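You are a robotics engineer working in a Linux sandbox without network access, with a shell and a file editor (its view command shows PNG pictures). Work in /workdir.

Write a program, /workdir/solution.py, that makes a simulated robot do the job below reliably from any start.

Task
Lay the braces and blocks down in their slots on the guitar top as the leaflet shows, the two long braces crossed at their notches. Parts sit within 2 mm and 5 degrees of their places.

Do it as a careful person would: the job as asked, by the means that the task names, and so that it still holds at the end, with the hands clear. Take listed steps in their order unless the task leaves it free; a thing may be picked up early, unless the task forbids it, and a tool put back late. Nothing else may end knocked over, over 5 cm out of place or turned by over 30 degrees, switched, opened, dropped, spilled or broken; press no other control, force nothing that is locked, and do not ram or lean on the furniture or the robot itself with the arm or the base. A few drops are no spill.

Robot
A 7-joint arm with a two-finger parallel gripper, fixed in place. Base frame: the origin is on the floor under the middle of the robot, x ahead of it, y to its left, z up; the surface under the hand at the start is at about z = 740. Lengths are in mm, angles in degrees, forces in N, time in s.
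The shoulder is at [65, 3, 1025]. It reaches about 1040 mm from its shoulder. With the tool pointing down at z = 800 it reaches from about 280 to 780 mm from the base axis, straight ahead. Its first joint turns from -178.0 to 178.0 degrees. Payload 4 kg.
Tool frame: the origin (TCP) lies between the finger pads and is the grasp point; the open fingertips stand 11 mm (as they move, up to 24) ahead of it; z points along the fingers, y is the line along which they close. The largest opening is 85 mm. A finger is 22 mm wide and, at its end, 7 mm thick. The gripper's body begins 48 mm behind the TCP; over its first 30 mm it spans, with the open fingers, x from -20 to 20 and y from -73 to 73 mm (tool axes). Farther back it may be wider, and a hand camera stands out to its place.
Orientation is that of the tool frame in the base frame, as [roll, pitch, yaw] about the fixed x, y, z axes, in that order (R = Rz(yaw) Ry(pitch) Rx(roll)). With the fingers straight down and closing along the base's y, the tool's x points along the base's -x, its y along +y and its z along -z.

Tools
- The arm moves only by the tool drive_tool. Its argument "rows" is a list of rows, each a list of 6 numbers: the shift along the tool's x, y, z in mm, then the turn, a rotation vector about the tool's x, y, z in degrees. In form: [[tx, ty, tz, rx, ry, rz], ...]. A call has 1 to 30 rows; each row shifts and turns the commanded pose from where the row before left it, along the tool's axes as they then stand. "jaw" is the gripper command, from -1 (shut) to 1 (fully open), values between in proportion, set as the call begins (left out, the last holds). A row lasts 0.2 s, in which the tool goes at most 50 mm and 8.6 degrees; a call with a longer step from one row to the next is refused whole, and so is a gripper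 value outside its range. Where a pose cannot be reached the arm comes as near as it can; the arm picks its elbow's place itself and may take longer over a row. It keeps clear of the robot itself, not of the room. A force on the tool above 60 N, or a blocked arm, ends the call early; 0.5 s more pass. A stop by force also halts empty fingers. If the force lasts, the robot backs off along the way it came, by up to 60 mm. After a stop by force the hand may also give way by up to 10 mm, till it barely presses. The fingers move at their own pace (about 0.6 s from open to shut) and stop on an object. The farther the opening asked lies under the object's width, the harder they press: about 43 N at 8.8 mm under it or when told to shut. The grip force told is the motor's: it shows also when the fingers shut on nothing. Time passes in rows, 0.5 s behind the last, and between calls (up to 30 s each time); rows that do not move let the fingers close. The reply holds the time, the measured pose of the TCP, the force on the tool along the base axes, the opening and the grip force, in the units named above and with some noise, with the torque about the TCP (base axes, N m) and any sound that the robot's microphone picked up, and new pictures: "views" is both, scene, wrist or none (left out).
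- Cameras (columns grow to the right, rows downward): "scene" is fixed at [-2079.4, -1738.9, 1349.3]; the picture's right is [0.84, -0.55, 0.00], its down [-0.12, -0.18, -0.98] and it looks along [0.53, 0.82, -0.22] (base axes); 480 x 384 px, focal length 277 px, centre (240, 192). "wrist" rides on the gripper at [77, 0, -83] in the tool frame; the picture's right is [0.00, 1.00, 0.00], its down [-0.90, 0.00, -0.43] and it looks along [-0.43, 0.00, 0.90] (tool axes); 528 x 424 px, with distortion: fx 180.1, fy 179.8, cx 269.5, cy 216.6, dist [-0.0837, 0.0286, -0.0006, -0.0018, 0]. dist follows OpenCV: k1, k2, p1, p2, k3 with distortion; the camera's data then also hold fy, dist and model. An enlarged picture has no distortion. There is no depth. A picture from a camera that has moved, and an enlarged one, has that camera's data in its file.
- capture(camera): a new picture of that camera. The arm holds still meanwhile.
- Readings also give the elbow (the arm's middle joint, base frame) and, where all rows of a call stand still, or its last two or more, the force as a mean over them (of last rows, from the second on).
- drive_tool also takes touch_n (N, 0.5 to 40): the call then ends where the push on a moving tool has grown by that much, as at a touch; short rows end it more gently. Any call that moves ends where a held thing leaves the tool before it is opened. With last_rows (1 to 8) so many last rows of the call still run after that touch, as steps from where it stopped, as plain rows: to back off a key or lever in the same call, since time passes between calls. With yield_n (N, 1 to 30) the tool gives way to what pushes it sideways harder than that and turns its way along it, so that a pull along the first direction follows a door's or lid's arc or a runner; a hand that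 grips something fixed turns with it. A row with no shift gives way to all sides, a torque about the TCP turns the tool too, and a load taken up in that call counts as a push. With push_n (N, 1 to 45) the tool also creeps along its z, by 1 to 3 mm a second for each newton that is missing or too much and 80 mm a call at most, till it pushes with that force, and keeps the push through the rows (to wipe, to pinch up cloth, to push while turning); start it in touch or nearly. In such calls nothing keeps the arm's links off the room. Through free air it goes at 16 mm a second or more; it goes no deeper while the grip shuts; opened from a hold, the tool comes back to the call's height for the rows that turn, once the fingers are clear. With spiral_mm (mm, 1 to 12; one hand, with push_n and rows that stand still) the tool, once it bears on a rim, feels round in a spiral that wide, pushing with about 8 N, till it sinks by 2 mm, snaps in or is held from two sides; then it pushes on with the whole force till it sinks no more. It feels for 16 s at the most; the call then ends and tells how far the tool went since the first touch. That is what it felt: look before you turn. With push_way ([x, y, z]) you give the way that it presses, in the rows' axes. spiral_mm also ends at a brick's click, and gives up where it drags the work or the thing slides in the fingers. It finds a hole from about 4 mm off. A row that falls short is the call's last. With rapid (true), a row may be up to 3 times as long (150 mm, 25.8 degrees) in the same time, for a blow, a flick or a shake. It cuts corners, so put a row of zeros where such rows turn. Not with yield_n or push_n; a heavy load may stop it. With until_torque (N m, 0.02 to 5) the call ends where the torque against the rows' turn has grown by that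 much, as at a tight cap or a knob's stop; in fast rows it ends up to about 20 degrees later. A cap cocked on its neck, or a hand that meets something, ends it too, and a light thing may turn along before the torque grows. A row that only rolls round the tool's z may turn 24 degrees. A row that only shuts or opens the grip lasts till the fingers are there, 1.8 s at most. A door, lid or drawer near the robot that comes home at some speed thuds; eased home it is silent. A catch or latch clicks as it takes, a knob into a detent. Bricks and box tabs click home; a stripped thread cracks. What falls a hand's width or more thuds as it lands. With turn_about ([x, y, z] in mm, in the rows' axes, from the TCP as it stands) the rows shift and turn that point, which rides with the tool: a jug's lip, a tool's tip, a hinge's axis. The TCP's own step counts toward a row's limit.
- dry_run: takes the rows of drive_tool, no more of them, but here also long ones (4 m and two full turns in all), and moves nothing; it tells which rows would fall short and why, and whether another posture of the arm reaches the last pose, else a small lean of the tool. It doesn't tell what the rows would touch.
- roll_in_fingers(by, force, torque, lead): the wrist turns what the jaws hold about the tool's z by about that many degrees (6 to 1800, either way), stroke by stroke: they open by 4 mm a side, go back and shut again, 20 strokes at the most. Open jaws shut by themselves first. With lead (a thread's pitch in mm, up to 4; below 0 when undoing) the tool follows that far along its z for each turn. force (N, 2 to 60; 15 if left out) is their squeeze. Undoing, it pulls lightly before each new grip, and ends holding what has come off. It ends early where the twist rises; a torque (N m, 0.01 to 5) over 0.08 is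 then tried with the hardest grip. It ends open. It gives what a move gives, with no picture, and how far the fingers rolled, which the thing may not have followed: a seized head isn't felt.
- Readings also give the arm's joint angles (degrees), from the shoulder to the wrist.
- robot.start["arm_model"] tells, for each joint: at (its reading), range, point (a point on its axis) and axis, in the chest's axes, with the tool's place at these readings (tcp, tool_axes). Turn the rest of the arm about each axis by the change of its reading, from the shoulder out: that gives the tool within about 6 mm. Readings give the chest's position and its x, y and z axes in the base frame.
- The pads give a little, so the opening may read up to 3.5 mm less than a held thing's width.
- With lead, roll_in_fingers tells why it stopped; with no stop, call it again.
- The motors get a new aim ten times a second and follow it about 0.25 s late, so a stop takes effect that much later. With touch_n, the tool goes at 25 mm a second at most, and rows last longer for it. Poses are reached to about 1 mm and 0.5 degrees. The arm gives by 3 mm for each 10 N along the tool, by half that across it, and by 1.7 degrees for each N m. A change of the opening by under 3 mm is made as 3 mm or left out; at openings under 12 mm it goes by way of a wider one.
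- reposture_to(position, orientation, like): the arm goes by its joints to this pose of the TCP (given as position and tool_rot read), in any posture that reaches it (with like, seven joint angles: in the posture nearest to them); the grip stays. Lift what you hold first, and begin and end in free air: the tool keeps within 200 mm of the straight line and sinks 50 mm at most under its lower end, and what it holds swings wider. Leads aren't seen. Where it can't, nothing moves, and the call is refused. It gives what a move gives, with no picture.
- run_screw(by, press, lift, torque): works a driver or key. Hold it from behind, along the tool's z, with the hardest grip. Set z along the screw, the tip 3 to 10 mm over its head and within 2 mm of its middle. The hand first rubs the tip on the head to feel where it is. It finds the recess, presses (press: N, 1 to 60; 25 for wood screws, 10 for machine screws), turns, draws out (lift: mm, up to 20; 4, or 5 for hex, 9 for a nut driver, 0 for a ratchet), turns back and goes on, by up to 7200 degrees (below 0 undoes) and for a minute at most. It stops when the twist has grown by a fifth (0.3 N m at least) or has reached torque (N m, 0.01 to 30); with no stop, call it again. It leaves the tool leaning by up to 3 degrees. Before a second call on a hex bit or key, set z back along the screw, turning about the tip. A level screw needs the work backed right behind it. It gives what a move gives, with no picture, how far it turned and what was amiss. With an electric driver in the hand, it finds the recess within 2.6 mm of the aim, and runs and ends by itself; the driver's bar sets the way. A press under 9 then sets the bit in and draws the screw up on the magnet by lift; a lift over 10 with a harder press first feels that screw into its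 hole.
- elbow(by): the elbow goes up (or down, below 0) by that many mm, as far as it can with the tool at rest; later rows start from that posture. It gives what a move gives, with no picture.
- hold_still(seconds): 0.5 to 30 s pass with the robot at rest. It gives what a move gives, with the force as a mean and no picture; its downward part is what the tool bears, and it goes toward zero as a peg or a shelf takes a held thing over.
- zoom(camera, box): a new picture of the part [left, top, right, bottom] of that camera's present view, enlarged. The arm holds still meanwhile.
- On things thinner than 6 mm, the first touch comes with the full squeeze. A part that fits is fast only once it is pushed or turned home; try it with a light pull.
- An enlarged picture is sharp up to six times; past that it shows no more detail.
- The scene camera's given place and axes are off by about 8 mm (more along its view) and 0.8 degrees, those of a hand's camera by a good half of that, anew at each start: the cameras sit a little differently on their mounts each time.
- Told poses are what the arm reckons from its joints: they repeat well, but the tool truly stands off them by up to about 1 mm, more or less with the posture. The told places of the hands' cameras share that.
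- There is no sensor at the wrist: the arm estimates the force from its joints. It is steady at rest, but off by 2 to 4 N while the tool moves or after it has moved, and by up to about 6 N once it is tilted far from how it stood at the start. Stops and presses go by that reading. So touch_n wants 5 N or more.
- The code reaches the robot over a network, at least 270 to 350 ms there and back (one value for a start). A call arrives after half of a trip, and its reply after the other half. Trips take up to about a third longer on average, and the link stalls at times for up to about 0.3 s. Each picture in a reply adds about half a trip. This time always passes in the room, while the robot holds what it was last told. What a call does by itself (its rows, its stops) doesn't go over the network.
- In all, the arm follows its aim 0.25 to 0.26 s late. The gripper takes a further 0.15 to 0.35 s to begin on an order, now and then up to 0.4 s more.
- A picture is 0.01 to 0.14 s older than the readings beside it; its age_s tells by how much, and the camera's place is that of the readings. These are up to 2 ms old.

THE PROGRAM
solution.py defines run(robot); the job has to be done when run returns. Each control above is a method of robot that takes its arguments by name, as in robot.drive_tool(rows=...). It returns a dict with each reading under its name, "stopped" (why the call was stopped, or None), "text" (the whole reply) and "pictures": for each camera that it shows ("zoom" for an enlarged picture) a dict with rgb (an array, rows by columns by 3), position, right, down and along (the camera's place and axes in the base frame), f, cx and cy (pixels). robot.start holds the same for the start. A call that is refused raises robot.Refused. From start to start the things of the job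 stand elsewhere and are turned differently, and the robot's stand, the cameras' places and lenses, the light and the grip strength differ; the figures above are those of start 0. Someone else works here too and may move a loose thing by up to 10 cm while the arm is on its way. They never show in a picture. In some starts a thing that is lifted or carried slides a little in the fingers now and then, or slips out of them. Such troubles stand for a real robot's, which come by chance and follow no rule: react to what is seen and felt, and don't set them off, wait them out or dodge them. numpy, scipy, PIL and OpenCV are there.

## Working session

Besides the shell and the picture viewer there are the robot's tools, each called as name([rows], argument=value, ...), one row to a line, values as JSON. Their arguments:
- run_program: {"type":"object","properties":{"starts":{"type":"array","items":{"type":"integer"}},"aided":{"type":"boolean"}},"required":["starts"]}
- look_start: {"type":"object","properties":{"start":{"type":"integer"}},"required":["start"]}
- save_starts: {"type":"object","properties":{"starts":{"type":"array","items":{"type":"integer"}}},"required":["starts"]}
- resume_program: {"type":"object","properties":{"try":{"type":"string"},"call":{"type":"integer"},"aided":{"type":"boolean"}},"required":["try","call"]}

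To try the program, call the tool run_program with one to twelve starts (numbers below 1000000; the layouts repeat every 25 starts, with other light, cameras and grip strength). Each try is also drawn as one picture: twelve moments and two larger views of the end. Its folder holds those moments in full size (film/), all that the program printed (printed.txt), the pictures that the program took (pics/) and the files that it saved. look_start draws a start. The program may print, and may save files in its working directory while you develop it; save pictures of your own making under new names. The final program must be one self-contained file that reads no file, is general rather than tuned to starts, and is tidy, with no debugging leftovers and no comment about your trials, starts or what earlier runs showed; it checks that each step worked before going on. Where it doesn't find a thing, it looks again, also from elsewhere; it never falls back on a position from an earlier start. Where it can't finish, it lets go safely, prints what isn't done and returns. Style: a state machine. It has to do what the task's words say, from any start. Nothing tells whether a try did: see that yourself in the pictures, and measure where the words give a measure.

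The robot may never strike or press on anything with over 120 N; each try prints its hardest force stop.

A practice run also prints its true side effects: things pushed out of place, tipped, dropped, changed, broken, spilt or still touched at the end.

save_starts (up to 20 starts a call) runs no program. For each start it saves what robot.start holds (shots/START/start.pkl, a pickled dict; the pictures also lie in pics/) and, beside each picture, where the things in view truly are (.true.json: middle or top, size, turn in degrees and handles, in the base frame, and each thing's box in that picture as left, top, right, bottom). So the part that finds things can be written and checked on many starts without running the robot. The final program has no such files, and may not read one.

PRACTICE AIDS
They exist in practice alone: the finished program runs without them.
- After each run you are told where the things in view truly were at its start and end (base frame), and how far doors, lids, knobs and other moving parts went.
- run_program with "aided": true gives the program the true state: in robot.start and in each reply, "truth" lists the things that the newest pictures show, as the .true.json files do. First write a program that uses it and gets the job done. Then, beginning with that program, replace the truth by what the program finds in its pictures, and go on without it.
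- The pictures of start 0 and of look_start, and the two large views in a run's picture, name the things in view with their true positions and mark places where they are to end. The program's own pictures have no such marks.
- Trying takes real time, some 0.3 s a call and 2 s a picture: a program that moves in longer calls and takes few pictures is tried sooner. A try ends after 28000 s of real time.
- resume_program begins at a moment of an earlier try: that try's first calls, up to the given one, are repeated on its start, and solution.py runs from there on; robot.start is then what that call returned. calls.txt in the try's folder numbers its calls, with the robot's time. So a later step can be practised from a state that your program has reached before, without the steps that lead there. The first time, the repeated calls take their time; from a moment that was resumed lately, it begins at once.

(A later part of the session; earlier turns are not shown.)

```bash
cd /workdir/dev; cat p6_job.py
```

```text
# ------------------------------------------------------------------ the job
# Stations over the board: x, y, the camera's side, lean and distance.
OVER_BOARD = [(-20, 0, 0, 22, 300), (0, 0, 100, 15, 260), (0, 90, 50, 0, 190),
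              (0, -90, -50, 0, 190), (0, 0, -100, 15, 260)]
# Stations over the bench: x, y and lean.
OVER_BENCH = [(-70, -200, 3), (-70, -440, 3), (90, -440, 25), (90, -200, 25),
              (90, 200, 25), (90, 410, 25), (-70, 410, 3), (-70, 200, 3)]


class GiveUp(Exception):
    """The job cannot be finished."""


def squared(held, shape, opening):
    """The pose in the tool frame once the pads have squared the part up, and its axis between them."""
    axis = int(np.argmax(np.abs(held[1, :3]) - np.abs(shape.size - opening - 0.3) / 6))
    normal, middle = held[:3, axis] * np.copysign(1, held[1, axis]), apply(held, (0, 0, shape.height / 2))
    pivot = middle - np.outer(held[:3, 0], held[:3, 0]) @ middle * (axis != 0)
    turn = np.cross(normal, (0, 1, 0))
    turn *= np.degrees(np.arccos(np.clip(normal[1], -1, 1))) / (np.linalg.norm(turn) + 1e-12)
    return pose(pivot * (1, 0, 1)) @ twist(np.r_[0, 0, 0, turn]) @ pose(-pivot) @ held, axis


def search_pattern(shape, step, turning=True):
    """Small shifts and turns of a part, in the order in which they are worth trying."""
    moves = itertools.product((0, 1, -1, 2, -2, 3, -3), (0, 1, -1), (0, 1, -1) if turning and shape.length > 100 else (0,))
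    return [pose((1.15 * step * x, step * y, 0), np.degrees(1.8 * step * turn / shape.length))
            for x, y, turn in sorted(moves, key=lambda m: 0.7 * abs(m[0]) ** 1.5 + abs(m[1]) + 1.3 * abs(m[2]))]


class Job:
    """A state machine: each state is a method that returns the next state."""

    def __init__(self, robot):
        self.robot, self.arm = robot, Arm(robot)
        self.scene = self.planner = None
        self.slot = self.part = self.grasp = self.held = self.seat = self.stroke = None
        self.sightings, self.searches, self.tries = 0, 0, collections.Counter()
        self.bench_views, self.bad_places = [], []
        self.review_due, self.doubtful, self.vouched = False, [], set()

    def run(self):
        state = self.find_template
        while state is not None:
            try:
                log('state', state.__name__)
                state = state()
            except (Blocked, self.robot.Refused) as trouble:
                log('TROUBLE', trouble)
                state = self.recover
            except GiveUp as reason:
                self.give_up(reason)
                state = None

    def count(self, what, limit):
        self.tries[what] += 1
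        if self.tries[what] > limit:
            raise GiveUp(what)
        return self.tries[what]

    # -------------------------------------------------------------- helpers
    def travel(self, goal, opening=None):
        points = None if self.held is None else apply(self.held, self.part.shape.points[::3])
        goals = self.planner.route(goal, None if self.held is None else self.part, points, opening)
        if goals is None:
            raise Blocked("no free way")
        self.arm.move(*goals, **({} if opening is None else {"jaw": jaw_for(opening)}))
        log('   at', np.round(self.arm.reply["joint angles"]).astype(int).tolist())

    def retreat(self, side=None):
        """Draw the hand up and in, clear of everything, and unwind the arm towards the template."""
        arm = self.arm
        arm.command, bearing = arm.tool, arm.bearing(arm.tool, 0)
        lifts = [raised(arm.tool, by) for by in (8, 30, 60) if arm.tool[2, 3] < arm.shoulder[2]] or [arm.tool]
        way = arm.shoulder + apply(pose(yaw=bearing), (370, 0, 60)) - lifts[-1][:3, 3]
        steps = int(np.linalg.norm(way) / 35) + 1
        arm.drive(lifts + [shifted(lifts[-1], way * (i + 1) / steps) for i in range(steps)])
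        if side is None:
            side = bearing if self.scene is None else arm.bearing(self.scene.board, 0)
        rest = hand(arm.shoulder + apply(pose(yaw=side), (400, 0, 45)), side, 15)
        try:
            arm.unwind(rest)
        except self.robot.Refused:
            arm.move(rest)

    def within_reach(self, T):
        """T, shifted to or from the shoulder as far as the arm needs."""
        outward = np.r_[(T[:3, 3] - self.arm.shoulder)[:2], 0]
        outward /= np.linalg.norm(outward)
        options = (shifted(T, outward * by) for by in sorted(range(-300, 301, 10), key=abs))
        return next((option for option in options if self.arm.reaches(option, 4)), T)

    def look_at(self, *solids, margin=12.0):
        """An enlarged picture of these solids."""
        points = np.vstack(solids)
        return self.arm.look(np.vstack([points + step for step in corners((-margin, -margin, 0), (margin, margin, 1))]))

    def visit_sides(self, part, back=0.0):
        """Go to each side of the part in turn, for a slanting look from that far `back`."""
        frame, board = stance(part)[0], self.scene.board
        frame = pose(frame[:3, 3], heading(board) + wrap(heading(frame) - heading(board), 180))
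        first = 1 if apply(inv(frame), board[:3, 3])[1] < 0 else -1
        for side in (first, -first):
            stations = (self.within_reach(aimed(apply(frame, (-back, aside * side, 0)), yaw, 15, 190 + back / 2))
                        for aside in (85, 50, 15, -40, -120) for yaw in (heading(frame), heading(board)))
            station = next((T for T in stations if self.planner.route(T, opening=85) is not None), None)
            if station is not None:
                self.travel(station, 85)
            yield side

    def next_slot(self):
        return next((slot for slot in range(len(SLOTS)) if slot not in self.scene.laid), None)

    def look_round(self, dark, place, guesses):
        """Look at a place from four sides, for a missing part that may lie there in any pose."""
        scene, views = self.scene, []
        size = 25 + max(SHAPES[kind].length for kind in scene.missing() if SHAPES[kind].dark == dark) / 2
        for side in ((1, 1), (-1, 1), (-1, -1), (1, -1)):
            turned = hand((0, 0, 0), heading(scene.board), 8)
            eyes = (place + scene.board[:3, :3] @ (x * side[0], y * side[1], 175) for x in (90, 55, 20) for y in (90, 45, 0))
            stations = (self.within_reach(shifted(turned, eye - apply(turned, CAMERA_PLACE))) for eye in eyes)
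            station = next((T for T in stations if self.planner.route(T, opening=85) is not None), None)
            if station is not None:
                self.travel(station, 85)
                views.append(self.look_at([place], margin=max(size, 60)))
                views[-1].displace(inv(self.drift(views[-1])))
        slot = self.next_slot()
        seat = self.seat_of(slot)
        if np.linalg.norm(seat[:3, 3] - place) < size:
            guesses = guesses + [(LOWER if SLOTS[slot][0] == UPPER else SLOTS[slot][0], seat)]
        log('   round', place.round(), dump=dict(views=views, scene=scene, dark=dark, place=place, guesses=guesses))
        if views:
            scene.find_stray(views, dark, place, guesses)

    def seat_of(self, slot):
        """The pose that the part is to have; the upper brace goes by the lower one's notch."""
        seat = slot_pose(self.scene.board, slot)
        if SLOTS[slot][0] == UPPER:
            miss = apply(self.scene.laid[slot - 1].pose, (NOTCH_AT, 0, 0)) - apply(seat, (NOTCH_AT, 0, 0))
            seat = shifted(seat, np.r_[np.clip(miss[:2], -0.7, 0.7), 0])
        return seat

    def drift(self, view):
        """How the board is displaced in this view, which is what the arm is off by here."""
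        board, marks = register(view, self.scene.board, self.scene.covered(view),
                                (1.5, 1.5, FIXED, FIXED, FIXED, 0.15), (2.5, 1.5, 1))
        log('   reg', untwist(inv(self.scene.board) @ board).round(2), len(marks[0]), round(marks[3], 2))
        return board @ inv(self.scene.board) if len(marks[0]) > 15 else np.eye(4)

    def sight(self, tool, opening):
        """Look at the loose part from over this pose.  Gives its displacement, None if it is gone."""
        scene, part = self.scene, self.part
        self.travel(raised(tool, ABOVE), opening)
        view = self.look_at(part.solid(), margin=20)
        if scene.on_board(part.solid()):
            bare, mask = scene.evidence_by_hue(view, part.shape.dark, part)[3], view.paint_part(part.kind, part.pose)
            T, truth = part.pose, float((mask & bare).sum() < 0.35 * mask.sum())
        else:
            T, _, truth = scene.judge([scene.evidence(view, part)], part.kind, part.pose)
        log('   look', untwist(inv(part.pose) @ T).round(2)[[0, 1, 5]], round(truth, 2), dump=dict(views=[view], scene=scene, kind=part.kind, pose=part.pose))
        if truth < 0.75 or np.linalg.norm(T[:3, 3] - part.pose[:3, 3]) > 6:
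            scene.loose.remove(part)
            return None
        change, part.pose = T @ inv(part.pose), T
        return change

    def measure_held(self, view, reaches):
        """Find the part's place in the fingers."""
        part, scene = self.part, self.scene
        hidden = scene.covered(view, part, margin=1) | scene.wooden(view)
        part.pose, share = fit_part([(view, hidden)], part.kind, self.arm.tool @ self.held,
                                    (3, 0.7, FIXED, FIXED, FIXED, 0.5), reaches)
        log('   inhand', untwist(inv(self.arm.tool @ self.held) @ part.pose).round(2)[[0, 1, 5]], round(share, 2), self.arm.opening, dump=dict(views=[view], held=self.held, kind=part.kind, scene=scene))
        self.held = inv(self.arm.tool) @ part.pose

    def hop(self, goal, clear):
        """Lift the hand to `clear` over the goal's height, and take it across to over the goal."""
        arm = self.arm
        lift = raised(arm.tool, max(0.0, goal[2, 3] + clear - arm.tool[2, 3]))
        if arm.drive(arm.path([lift, raised(goal, clear)], 20)) or self.has_dropped():
            raise Blocked(arm.reply["stopped"])

    def touch_down(self, T, clear, doubt=np.inf):
        """Take the held part to `clear` over the pose T and feel it down.  Gives its height over T."""
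        self.hop(T @ inv(self.held), clear)
        return self.press(T @ inv(self.held), doubt)

    def press(self, goal, doubt=np.inf):
        """Feel down to a touch, twice if it comes higher than `doubt`.  Gives the height over the goal."""
        arm = self.arm
        for _ in range(2):
            touched = arm.feel(raised(goal, -22), 9, 2)
            log('   touch', untwist(inv(goal) @ arm.tool).round(2), arm.reply["force"])
            if not touched or self.has_dropped():
                raise Blocked("nothing was felt")
            if arm.tool[2, 3] - goal[2, 3] < doubt:
                break
        return arm.tool[2, 3] - goal[2, 3]

    def pressing_pose(self, yaw):
        """The shut hand's pose on the middle of the part, once that is home."""
        top = self.scene.level + SLOT_FLOOR + self.part.shape.height
        return hand((*self.seat[:2, 3], top + tip_length(0)), yaw)

    def has_dropped(self):
        return self.held is not None and self.arm.opening < max(self.grasp.width - 3.5, 1.0)

    def let_go(self, opening, lift=ABOVE):
        arm = self.arm
        arm.set_jaws(min(opening, 85), 3)
        self.held = None
        arm.move(raised(arm.tool, 8), raised(arm.tool, lift))

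    def seen_in_slot(self, slot, views):
        """Whether the views show the laid part in its slot; its pose is brought up to date."""
        scene, part = self.scene, self.scene.laid[slot]
        seat = max(seatings(part.kind, slot_pose(scene.board, slot)), key=lambda T: T[:3, 0] @ part.pose[:3, 0])
        sights = [(view, scene.covered(view, part, margin=1) | scene.wooden(view, slot)) for view in views]
        T, share = fit_part(sights, part.kind, seat, (2, 2, FIXED, FIXED, FIXED, 2), (2.5, 1.5, 1), SLOT_DEPTH + 0.2)
        wrong = allowed = 0
        for view, hidden in sights:
            mask = cv2.erode(view.paint_part(part.kind, T).astype(np.uint8), np.ones((3, 3), np.uint8)) > 0
            telling = mask & ~hidden & (part.shape.dark | ~scene.wooden(view))
            wrong += (telling & ((view.blueness > 0.02) | (part.shape.dark & (view.hue < scene.hue)))).sum()
            allowed += 0.4 * telling.sum() + 0.03 * mask.sum()
        miss = untwist(inv(seat) @ T)
        log('   check', miss.round(2)[[0, 1, 5]], round(share, 2), 'wrong', wrong, int(allowed), 'slot', slot)
        good = share > 0.35 and wrong <= allowed and (np.abs(miss[[0, 1, 5]]) < (2.8, 2.2, 4)).all()
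        part.pose = T if good else seat
        return good

    def board_views(self, stations):
        """Pictures of the template, each set right by the slots' rims."""
        views = []
        for station in stations:
            self.travel(self.within_reach(station), 85)
            views.append(self.arm.look(box=[100, 70, 430, 335]))
            views[-1].displace(inv(self.drift(views[-1])))
        log('   seen', dump=dict(views=views, scene=self.scene, slot=self.slot))
        return views

    # -------------------------------------------------------------- states: getting to know the bench
    def find_template(self):
        arm = self.arm
        attempt = self.count("the template was not found", 8)
        patch = blue_patch(View(self.robot.start["pictures"]["wrist"], arm.opening, np.zeros(6)))
        x, y = (1, 0) if patch is None else patch.mean(0) - arm.shoulder[:2]
        side = np.degrees(np.arctan2(y, x)) + (0, 0, 45, -45, 90, -90, 20, -20)[attempt - 1]
        self.retreat(side)
        view = arm.look(box=[0, 0, *PICTURE_SIZE])
        patch = blue_patch(view)
        if patch is None:
            return self.find_template
        guess = pose((*cv2.minAreaRect(patch)[0], BENCH_Z), side)
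        self.seat = place_template(view, guess, 60, np.arange(-180, 180, 4.0))
        return self.calibrate

    def calibrate(self):
        arm, board, views, boards = self.arm, self.seat, [], []
        for station in board_stations(board):
            arm.move(station, jaw=1)
            views.append(arm.look(box=[100, 70, 430, 335]))
            boards.append(place_template(views[-1], board, 24, np.arange(-4, 4.1, 1.0)))
        found = calibrate(views, boards, BENCH_Z)
        if found is None:
            return self.find_template
        over_mat = hand(apply(found[0], (60, 45, MAT_TOP + tip_length(0))), heading(board))
        arm.move(raised(over_mat, 60), raised(over_mat, 15), jaw=-1)
        touched = arm.feel(raised(over_mat, -10), 9) and arm.feel(raised(over_mat, -10), 9)
        level = arm.tool[2, 3] - tip_length(0) - MAT_TOP
        arm.move(raised(over_mat, 120))
        found = calibrate(views, boards, level) if touched and abs(level - BENCH_Z) < 5 else None
        if found is None:
            return self.find_template
        log('level', level, found[1].round(2))
        self.scene, arm.mount_error = Scene(found[0]), found[1]
< truncated lines 279-393 >
...ng braces cannot be told apart", 6)
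        scene.loose.remove(part)
        return self.choose

    def approach(self):
        """Look at the part from over it, and come down round it."""
        arm = self.arm
        self.count(f"the {SLOTS[self.slot][0]} would not go into slot {self.slot + 1}", 24)
        self.planner.failed.append(self.grasp.tool)
        change = self.sight(self.grasp.tool, self.grasp.opening)
        if change is None:
            self.planner.failed.pop()
            return self.choose
        tool = change @ self.grasp.tool
        arm.move(raised(tool, ABOVE - 12))
        if arm.descend(tool, (7, 4, 0)):
            arm.feel(tool, 7, 3)
        log('   down', untwist(inv(tool) @ arm.tool).round(2), arm.reply["stopped"])
        if arm.tool[2, 3] < tool[2, 3] + 1.5:
            return self.grip
        points = apply(inv(arm.tool) @ self.part.pose, self.part.shape.points)
        deep_enough = points[np.abs(points[:, 0]) < FINGER_HALF, 2].min(initial=99) < tip_length(self.grasp.width) - 4
        arm.move(raised(arm.tool, 0.8 if deep_enough else ABOVE))
        self.part.doubt = None if deep_enough else "stance"
        return self.grip if deep_enough else self.choose

    def grip(self):
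        arm, part, grasp = self.arm, self.part, self.grasp
        arm.set_jaws(0, 3)
        log('   grip', arm.opening, arm.reply["gripper_force"], arm.reply["force"])
        held, axis = squared(inv(arm.tool) @ part.pose, part.shape, arm.opening)
        width = part.shape.size[axis] if grasp.purpose == MOVE else grasp.width
        if not max(width - 3.5, 1.0) < arm.opening < min(width + (6 if grasp.purpose == MOVE else 2), grasp.opening - 2):
            self.let_go(grasp.opening)
            part.doubt = "stance"
            return self.choose
        self.planner.failed.clear()
        self.grasp, self.held, self.sightings = grasp._replace(width=width), held, 0
        if grasp.purpose != LAY:
            return self.set_down
        self.held = held @ pose(yaw=90 * (axis == 0))
        self.measure_held(self.look_at(part.solid()), (2, 1.5, 1))
        return self.carry

    # -------------------------------------------------------------- states: laying it
    def carry(self):
        """Bring the part beside its slot, and see both in one picture."""
        arm, part = self.arm, self.part
        laying = self.planner.laying(part, self.held, self.seat_of(self.slot), self.grasp.width)
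        self.sightings += 1
        if laying is None or self.sightings > 3:
            return self.set_down
        seat = laying[1]
        self.travel(self.planner.hover(part, self.held, seat))
        part.pose = arm.tool @ self.held
        view = self.look_at(part.solid(), apply(seat, part.shape.corners))
        self.measure_held(view, (5, 3, 1.5, 1))
        self.seat = self.drift(view) @ seat
        return {PLATE: self.lower, UPPER: self.cross}.get(part.kind, self.rest_on_rim)

    def rest_on_rim(self):
        """Rest the part on the mat by its slot, which levels it and tells how low it hangs."""
        arm, part = self.arm, self.part
        rest = self.planner.on_rim(part, self.held, self.seat, self.grasp.width)
        arm.move(raised(rest, HOVER - 6) @ inv(self.held))
        height = self.touch_down(rest, 7, 1.2)
        self.held = inv(arm.tool) @ raised(arm.tool @ self.held, -height)
        return self.lower if abs(height) < 1.2 else self.lift_off

    def cross(self):
        """Lower the upper brace into the lower one's notch, turned a little for more play, onto the mat."""
        arm = self.arm
        rest = raised(self.seat, SLOT_DEPTH) @ pose((NOTCH_AT, 0, 0), -3) @ pose((-NOTCH_AT, 0, 0))
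        arm.move(raised(rest, HOVER - 6) @ inv(self.held))
        for shift in search_pattern(self.part.shape, 0.8, turning=False)[:9]:
            goal = rest @ shift @ inv(self.held)
            self.hop(goal, 19)
            height = arm.tool[2, 3] - goal[2, 3] if arm.descend(goal, (15, 11, 7.5)) else self.press(goal)
            log('   cross', untwist(inv(goal) @ arm.tool).round(2))
            if height < 2.3:
                self.held = inv(arm.tool) @ raised(arm.tool @ self.held, -height)
                self.seat = self.seat @ shift
                return self.lower
        return self.lift_off

    def lower(self):
        """Feel for the slot: the part is in it once it sinks below the rim, if the fingers let it."""
        part, rim = self.part, SLOT_DEPTH
        fingertips = apply(inv(self.held), hand_points(round(self.grasp.width)))[:, 2].min()
        enough = min(SLOT_DEPTH, fingertips) - 0.8
        pattern = search_pattern(part.shape, 0.6 if part.kind == UPPER else 1.0)
        for shift in pattern[:7 if self.sightings == 1 else 15]:
            height = self.touch_down(self.seat @ shift, SLOT_DEPTH + 1.5)
            if rim - height > enough or enough < 1.0:
                return self.release
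            rim = min(rim, height) if rim - height < 0.8 else rim
        return self.lift_off

    def lift_off(self):
        """Lift the part straight off the template, to measure it again; or the brace that it is to cross."""
        self.arm.move(raised(self.arm.tool, HOVER))
        self.review_due |= self.part.kind == UPPER
        return self.set_down if self.part.kind == UPPER else self.carry

    def release(self):
        self.part.pose = self.arm.tool @ self.held
        self.vouched.discard(self.slot)
        self.let_go(self.grasp.width + RELEASE, 15 + self.part.shape.height / 2)
        return self.press_home

    def press_home(self):
        """Press on the part with the shut fingers, whose height tells whether it is home."""
        arm, part = self.arm, self.part
        goal = self.pressing_pose(hand_angles(arm.tool)[0])
        arm.move(raised(goal, 10))
        arm.set_jaws(0, 3)
        height = self.press(goal, 0.9)
        across = 1.0 if part.shape.width > part.shape.height else 0.6
        for sweep in (3.0, 4.5, 6.0):
            if 0.9 < height < SLOT_DEPTH + 1.5:
                legs = [(0, 0), (1, 0), (-1, 0), (0, 0), (0, across), (0, -across), (0, 0)]
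                arm.drive(arm.path([goal @ pose((sweep * x, sweep * y, 5 - height)) for x, y in legs]
                                   + [raised(goal, height + 3)], 3))
                height = self.press(goal)
        arm.move(raised(arm.tool, 8), raised(goal, ABOVE), jaw=jaw_for(part.shape.width + RELEASE))
        if not -1.8 < height <= 0.9:
            part.doubt = "stance"
            return self.choose
        self.scene.loose.remove(part)
        self.scene.laid[self.slot] = part
        self.review_due |= self.next_slot() is None
        return self.check

    def check(self):
        """See that the part has stayed in its slot."""
        view = self.look_at(self.part.solid(), margin=25)
        view.displace(inv(self.drift(view)))
        log('   seen', dump=dict(views=[view], scene=self.scene, slot=self.slot))
        if not self.seen_in_slot(self.slot, [view]) and self.slot not in self.vouched:
            self.doubtful.append(self.slot)
        return self.choose

    def inspect(self):
        """Look at a doubtful slot from two sides."""
        scene, slot = self.scene, self.doubtful[-1]
        target = raised(slot_pose(scene.board, slot), 5)[:3, 3]
        views = self.board_views(aimed(target, heading(scene.board) + yaw, 10, 200) for yaw in (-70, 70))
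        if not self.seen_in_slot(self.doubtful.pop(), views):
            scene.loose.append(scene.laid.pop(slot))
            scene.loose[-1].doubt = "stance"
        return self.choose

    def review(self):
        """Look over the whole template with the hand clear of it."""
        views = self.board_views(board_stations(self.scene.board)[::-1])
        self.doubtful = [slot for slot in self.scene.laid if not self.seen_in_slot(slot, views) and slot not in self.vouched]
        self.review_due = False
        return self.choose

    def finish(self):
        self.arm.move(raised(self.arm.tool, 30))
        print("All braces and blocks lie in their slots.")

    # -------------------------------------------------------------- states: getting a part within reach
    def clear_template(self):
        """Press home a stray part that has come to lie in the slot; take any other off the template."""
        part, kind, seat = self.part, SLOTS[self.slot][0], self.seat_of(self.slot)
        self.review_due, self.grasp = True, self.planner.grasp(part, MOVE)[1]
        log('   clear', part.kind, untwist(inv(self.scene.board) @ part.pose).round(), self.grasp and np.round(self.grasp[1:-1]))
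        misses = np.abs([untwist(inv(T) @ part.pose) for T in seatings(part.kind, seat) + [seat @ pose(yaw=180)]])
        if (part.shape.size == SHAPES[kind].size).all() and (misses < (3.5, 3.5, 4, 20, 8, 6)).all(1).any():
            self.tries["found in", self.slot] += 1
            if self.tries["found in", self.slot] <= (4 if self.grasp is None else 1):
                self.seat, part.kind, part.pose, part.doubt = seat, kind, seat, None
                self.vouched.add(self.slot)
                yaw = heading(self.scene.board) + wrap(heading(seat) - heading(self.scene.board), 180)
                self.travel(raised(self.pressing_pose(yaw), HOVER), part.shape.width + RELEASE)
                return self.press_home
        return self.make_room if self.grasp is None else self.approach

    def set_down(self):
        """Put the part down in the open, to take it anew."""
        arm, part = self.arm, self.part
        unsure = self.grasp.purpose == TURN or self.scene.on_board(part.solid()) or not is_level(part)
        place = self.planner.free_place(part, self.held, self.grasp, self.bad_places)
        if place is None:
            raise GiveUp(f"there is no room to set the {part.kind} down")
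        self.travel(raised(place, 25))
        if self.press(place, 5.5) > 5.5:
            self.count("the bench is not clear", 4)
            self.bad_places.append(place[:3, 3])
            return self.set_down
        part.pose = arm.tool @ self.held
        frame, _ = stance(part)
        part.pose = pose((*frame[:2, 3], self.scene.level), heading(frame)) @ inv(frame) @ part.pose
        if unsure or part.pose[2, 2] < 0.5:
            part.doubt = "stance"
        arm.move(raised(arm.tool, 1.2))
        self.let_go(arm.opening + RELEASE + 2)
        return self.choose

    def stand_up(self):
        """Turn a fallen part over in the hand or by a push, or first make or find room for that."""
        part = self.part
        if is_level(part) and stance(part)[0][2, 3] < self.scene.level + 2:
            self.grasp = self.planner.grasp(part, TURN)[1]
            if self.grasp is not None:
                return self.approach
            self.stroke = self.planner.tipping(part)
            if self.stroke is not None:
                return self.push
            places = self.planner.rolling_places(part) if needs_rolling(part) else []
            if places and places[0][1]:
                self.planner.kept_free, (self.part, *_) = places[0]
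        self.grasp = self.planner.grasp(self.part, MOVE)[1]
        return self.make_room if self.grasp is None else self.approach

    def make_room(self):
        """Drag a part that cannot be gripped into the open, or else get a neighbour out of the way."""
        part = self.part

        def gap(other):
            return np.linalg.norm(apply(other.pose, other.shape.points[::4])[:, None]
                                  - apply(part.pose, part.shape.points[::4]), axis=2).min()

        for self.part in sorted((other for other in self.scene.loose if gap(other) < 40), key=gap):
            self.grasp = None if self.part is part else self.planner.grasp(self.part, MOVE)[1]
            if self.grasp is not None:
                return self.approach
            self.stroke = self.planner.drag(self.part)
            if self.stroke is not None and self.tries["drags", self.slot, self.part.kind] < 4:
                self.tries["drags", self.slot, self.part.kind] += 1
                return self.push
        raise GiveUp(f"the {part.kind} cannot be reached")

    def push(self):
        """Make the planned stroke with the shut fingers, its height taken from a touch at its start."""
        arm = self.arm
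        self.count(f"the {SLOTS[self.slot][0]} would not go into slot {self.slot + 1}", 24)
        change = self.sight(self.stroke.start, 60)
        if change is None:
            return self.choose
        start, end = change @ self.stroke.start, change @ self.stroke.end
        arm.move(raised(start, 45), jaw=-1)
        arm.set_jaws(0, 3)
        arm.move(raised(start, 25))
        height = self.press(start, 2.5)
        if height < 2.5:
            end = raised(end, height)
            arm.move(raised(start, end[2, 3] - start[2, 3]))
            if not arm.feel(end, 30, 3):
                log('   pushed', untwist(inv(end) @ arm.tool).round(2), arm.reply["force"])
                arm.drive([shifted(end, step) for step in self.stroke.arc], touch_n=30)
            log('   arc', arm.reply["force"], arm.reply["stopped"])
            self.part.pose = change @ self.stroke.result
        arm.move(raised(arm.tool, 8), raised(arm.tool, ABOVE))
        return self.examine

    # -------------------------------------------------------------- states: trouble
    def recover(self):
        """Get clear after a move that went wrong, and see whether the part is still held."""
        arm = self.arm
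        log('   opening', arm.opening, arm.tool[:3, 3].round())
        if self.has_dropped():
            self.scene.loose.remove(self.part)
            self.held = None
        else:
            self.count("the arm was blocked again and again", 12)
        if self.scene is None:
            return self.find_template
        self.retreat()
        return self.choose if self.held is None else self.set_down

    def give_up(self, reason):
        """Put down what is held, draw the hand clear and tell what is left to do."""
        arm = self.arm
        for step in (self.set_down, self.lower_and_open):
            with contextlib.suppress(Blocked, GiveUp, self.robot.Refused):
                if self.held is not None:
                    step()
        with contextlib.suppress(Blocked, self.robot.Refused):
            self.retreat()
        laid = {} if self.scene is None else self.scene.laid
        print(f"Not finished: {reason}. Not laid:",
              ", ".join(kind for slot, (kind, *_) in enumerate(SLOTS) if slot not in laid))

    def lower_and_open(self):
        arm = self.arm
        arm.command = arm.tool
        arm.feel(raised(arm.tool, self.scene.level - arm.tool[2, 3]), 9, 5)
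        self.let_go(arm.opening + 20)


def board_stations(board):
    return [aimed(apply(board, (x, y, MAT_TOP)), heading(board) + yaw, lean, distance)
            for x, y, yaw, lean, distance in OVER_BOARD]


def run(robot):
    Job(robot).run()
```

```bash
cd /workdir/dev; sed -n 275,398p p6_job.py
```

```text
        if found is None:
            return self.find_template
        log('level', level, found[1].round(2))
        self.scene, arm.mount_error = Scene(found[0]), found[1]
        self.planner = Planner(arm, self.scene)
        return self.survey

    def survey(self):
        arm, scene, views = self.arm, self.scene, []
        again = self.count("parts were not found where they had been seen", 40) - 1
        sway = np.array([np.sin(2.4 * again), np.sin(1.3 * again)]) * (30, 25)
        for x, y, lean in OVER_BENCH:
            target = apply(scene.board, (x + sway[0], y + sway[1], 0))
            station = self.within_reach(aimed(target, heading(scene.board), lean, 330))
            if scene.bounds is None or views:
                arm.move(station, jaw=1)
            else:
                self.travel(station)
                arm.set_jaws(85, 3)
            views.append(arm.look(box=[45, 0, 485, 353]))
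        if scene.leaflet is None:
            scene.map_bench(views)
        scene.drop_moved(views)
        scene.find_parts(views, fallen=again > 0)
        self.bench_views = views
        log('found', len(scene.loose), [p.kind[:6] + f' {p.pose[2, 2]:.2f}' for p in scene.loose if p.doubt == 'stance'], dump=dict(views=views, scene=scene))
        return self.choose

    def search(self):
        """Look for missing parts on the template, and in odd poses on the bench."""
        scene, slot = self.scene, self.next_slot()
        views = self.bench_views + self.board_views(board_stations(scene.board))
        traces = scene.traces(views)[:3] + [(SHAPES[SLOTS[slot][0]].dark, self.seat_of(slot)[:3, 3])]
        log('   traces', [(d, p.round()) for d, p in traces])
        for dark, place in traces:
            if any(SHAPES[kind].dark == dark for kind in scene.missing()):
                self.look_round(dark, place, [])
        return self.choose

    # -------------------------------------------------------------- states: taking a part
    def choose(self):
        """Settle whatever is in doubt or astray, before the next slot has its turn."""
        scene = self.scene
        self.count("the work does not get on", 400)
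        self.part = next((p for p in scene.loose if p.doubt == "stance"), None)
        if self.part is not None:
            return self.examine
        self.searches = self.searches + 1 if scene.missing() else 0
        if 0 < self.searches <= 6:
            return self.survey if self.searches % 2 else self.search
        self.slot = self.next_slot()
        self.part = next((p for p in scene.loose if scene.on_board(p.solid())), None)
        if self.part is not None:
            return self.clear_template
        if self.doubtful:
            return self.inspect
        if self.review_due:
            return self.review
        return self.finish if self.slot is None else self.select

    def select(self):
        """Pick the part for the slot, and what to do with it first."""
        scene, kind = self.scene, SLOTS[self.slot][0]
        standing = [p for p in scene.loose if is_level(p) and p.pose[2, 2] > 0.5]
        parts = [p for p in standing if p.kind == kind and p.doubt is None]
        for purpose in (LAY, MOVE) if parts else ():
            options = [(*self.planner.grasp(p, purpose, self.seat_of(self.slot)), p) for p in parts]
            cost, self.grasp, self.part = min(options, key=lambda option: option[0])
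            if self.grasp is not None:
                log('SLOT', self.slot, kind, 'cost', round(cost, 1), [round(float(v)) for v in self.grasp[1:-1]], purpose[:4], np.round(hand_angles(inv(self.part.pose) @ self.grasp.tool)))
                return self.approach
        if parts:
            return self.make_room
        for part in scene.loose:
            if part.kind == kind or (kind, part.kind) == (UPPER, LOWER):
                self.part = part
                if part.doubt == "notch" or part not in standing:
                    return self.read_notch if part in standing else self.stand_up
        self.count(f"the {kind} was not found", 2)
        scene.loose.clear()
        self.searches = 0
        return self.choose

    def examine(self):
        """Look closely, from two sides, at a part that has been disturbed."""
        scene, part = self.scene, self.part
        if scene.on_board(part.solid()):
            scene.loose.remove(part)
            self.look_round(part.shape.dark, part.middle, [(part.kind, part.pose)])
            return self.choose
        views = [self.look_at(part.solid(), margin=35) for _ in self.visit_sides(part, 10 + 0.3 * part.shape.length)]
        scene.loose.remove(part)
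        scene.drop_moved(views)
        known = len(scene.loose)
        scene.find_parts(views, fallen=True, close=True)
        if part.doubt == "stance" and part.kind in scene.missing():
            T, _, truth = scene.judge([scene.evidence(view) for view in views], part.kind, part.pose)
            if truth > 0.7:
                scene.add(part.kind, T, None)
        log('examined', [(p.kind, p.pose[2, :3].round(2), (p.middle - part.middle).round()) for p in scene.loose[known:]], dump=dict(views=views, scene=scene))
        return self.choose

    def read_notch(self):
        """Tell the long braces and their ends apart, by a slanting look at the middle."""
        part, scene = self.part, self.scene
        for _ in self.visit_sides(part):
            view = self.look_at(apply(part.pose, corners((-45, -5, 0), (45, 5, 16))))
            _, unknown, _, bare = scene.evidence(view, part)
            T, _ = fit_part([(view, unknown)], LOWER, part.pose, (FIXED, 4, FIXED, FIXED, FIXED, 2), (4, 2))
            options = [(kind, T @ pose(yaw=turn)) for kind in (LOWER, UPPER) for turn in (0, 180)]
            masks = [view.paint_part(*option) for option in options]
            notches = [np.any(masks, 0) & ~mask for mask in masks]
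            open_share = [(notch & bare).sum() / max(notch.sum(), 1) for notch in notches]
            log('   notch', np.round(open_share, 2), dump=dict(views=[view], scene=scene, pose=T))
            second, best = np.argsort(open_share)[-2:]
            if open_share[best] > open_share[second] + 0.25:
                (part.kind, part.pose), part.doubt = options[best], None
                return self.choose
        self.count("the long braces cannot be told apart", 6)
        scene.loose.remove(part)
        return self.choose

    def approach(self):
        """Look at the part from over it, and come down round it."""
```

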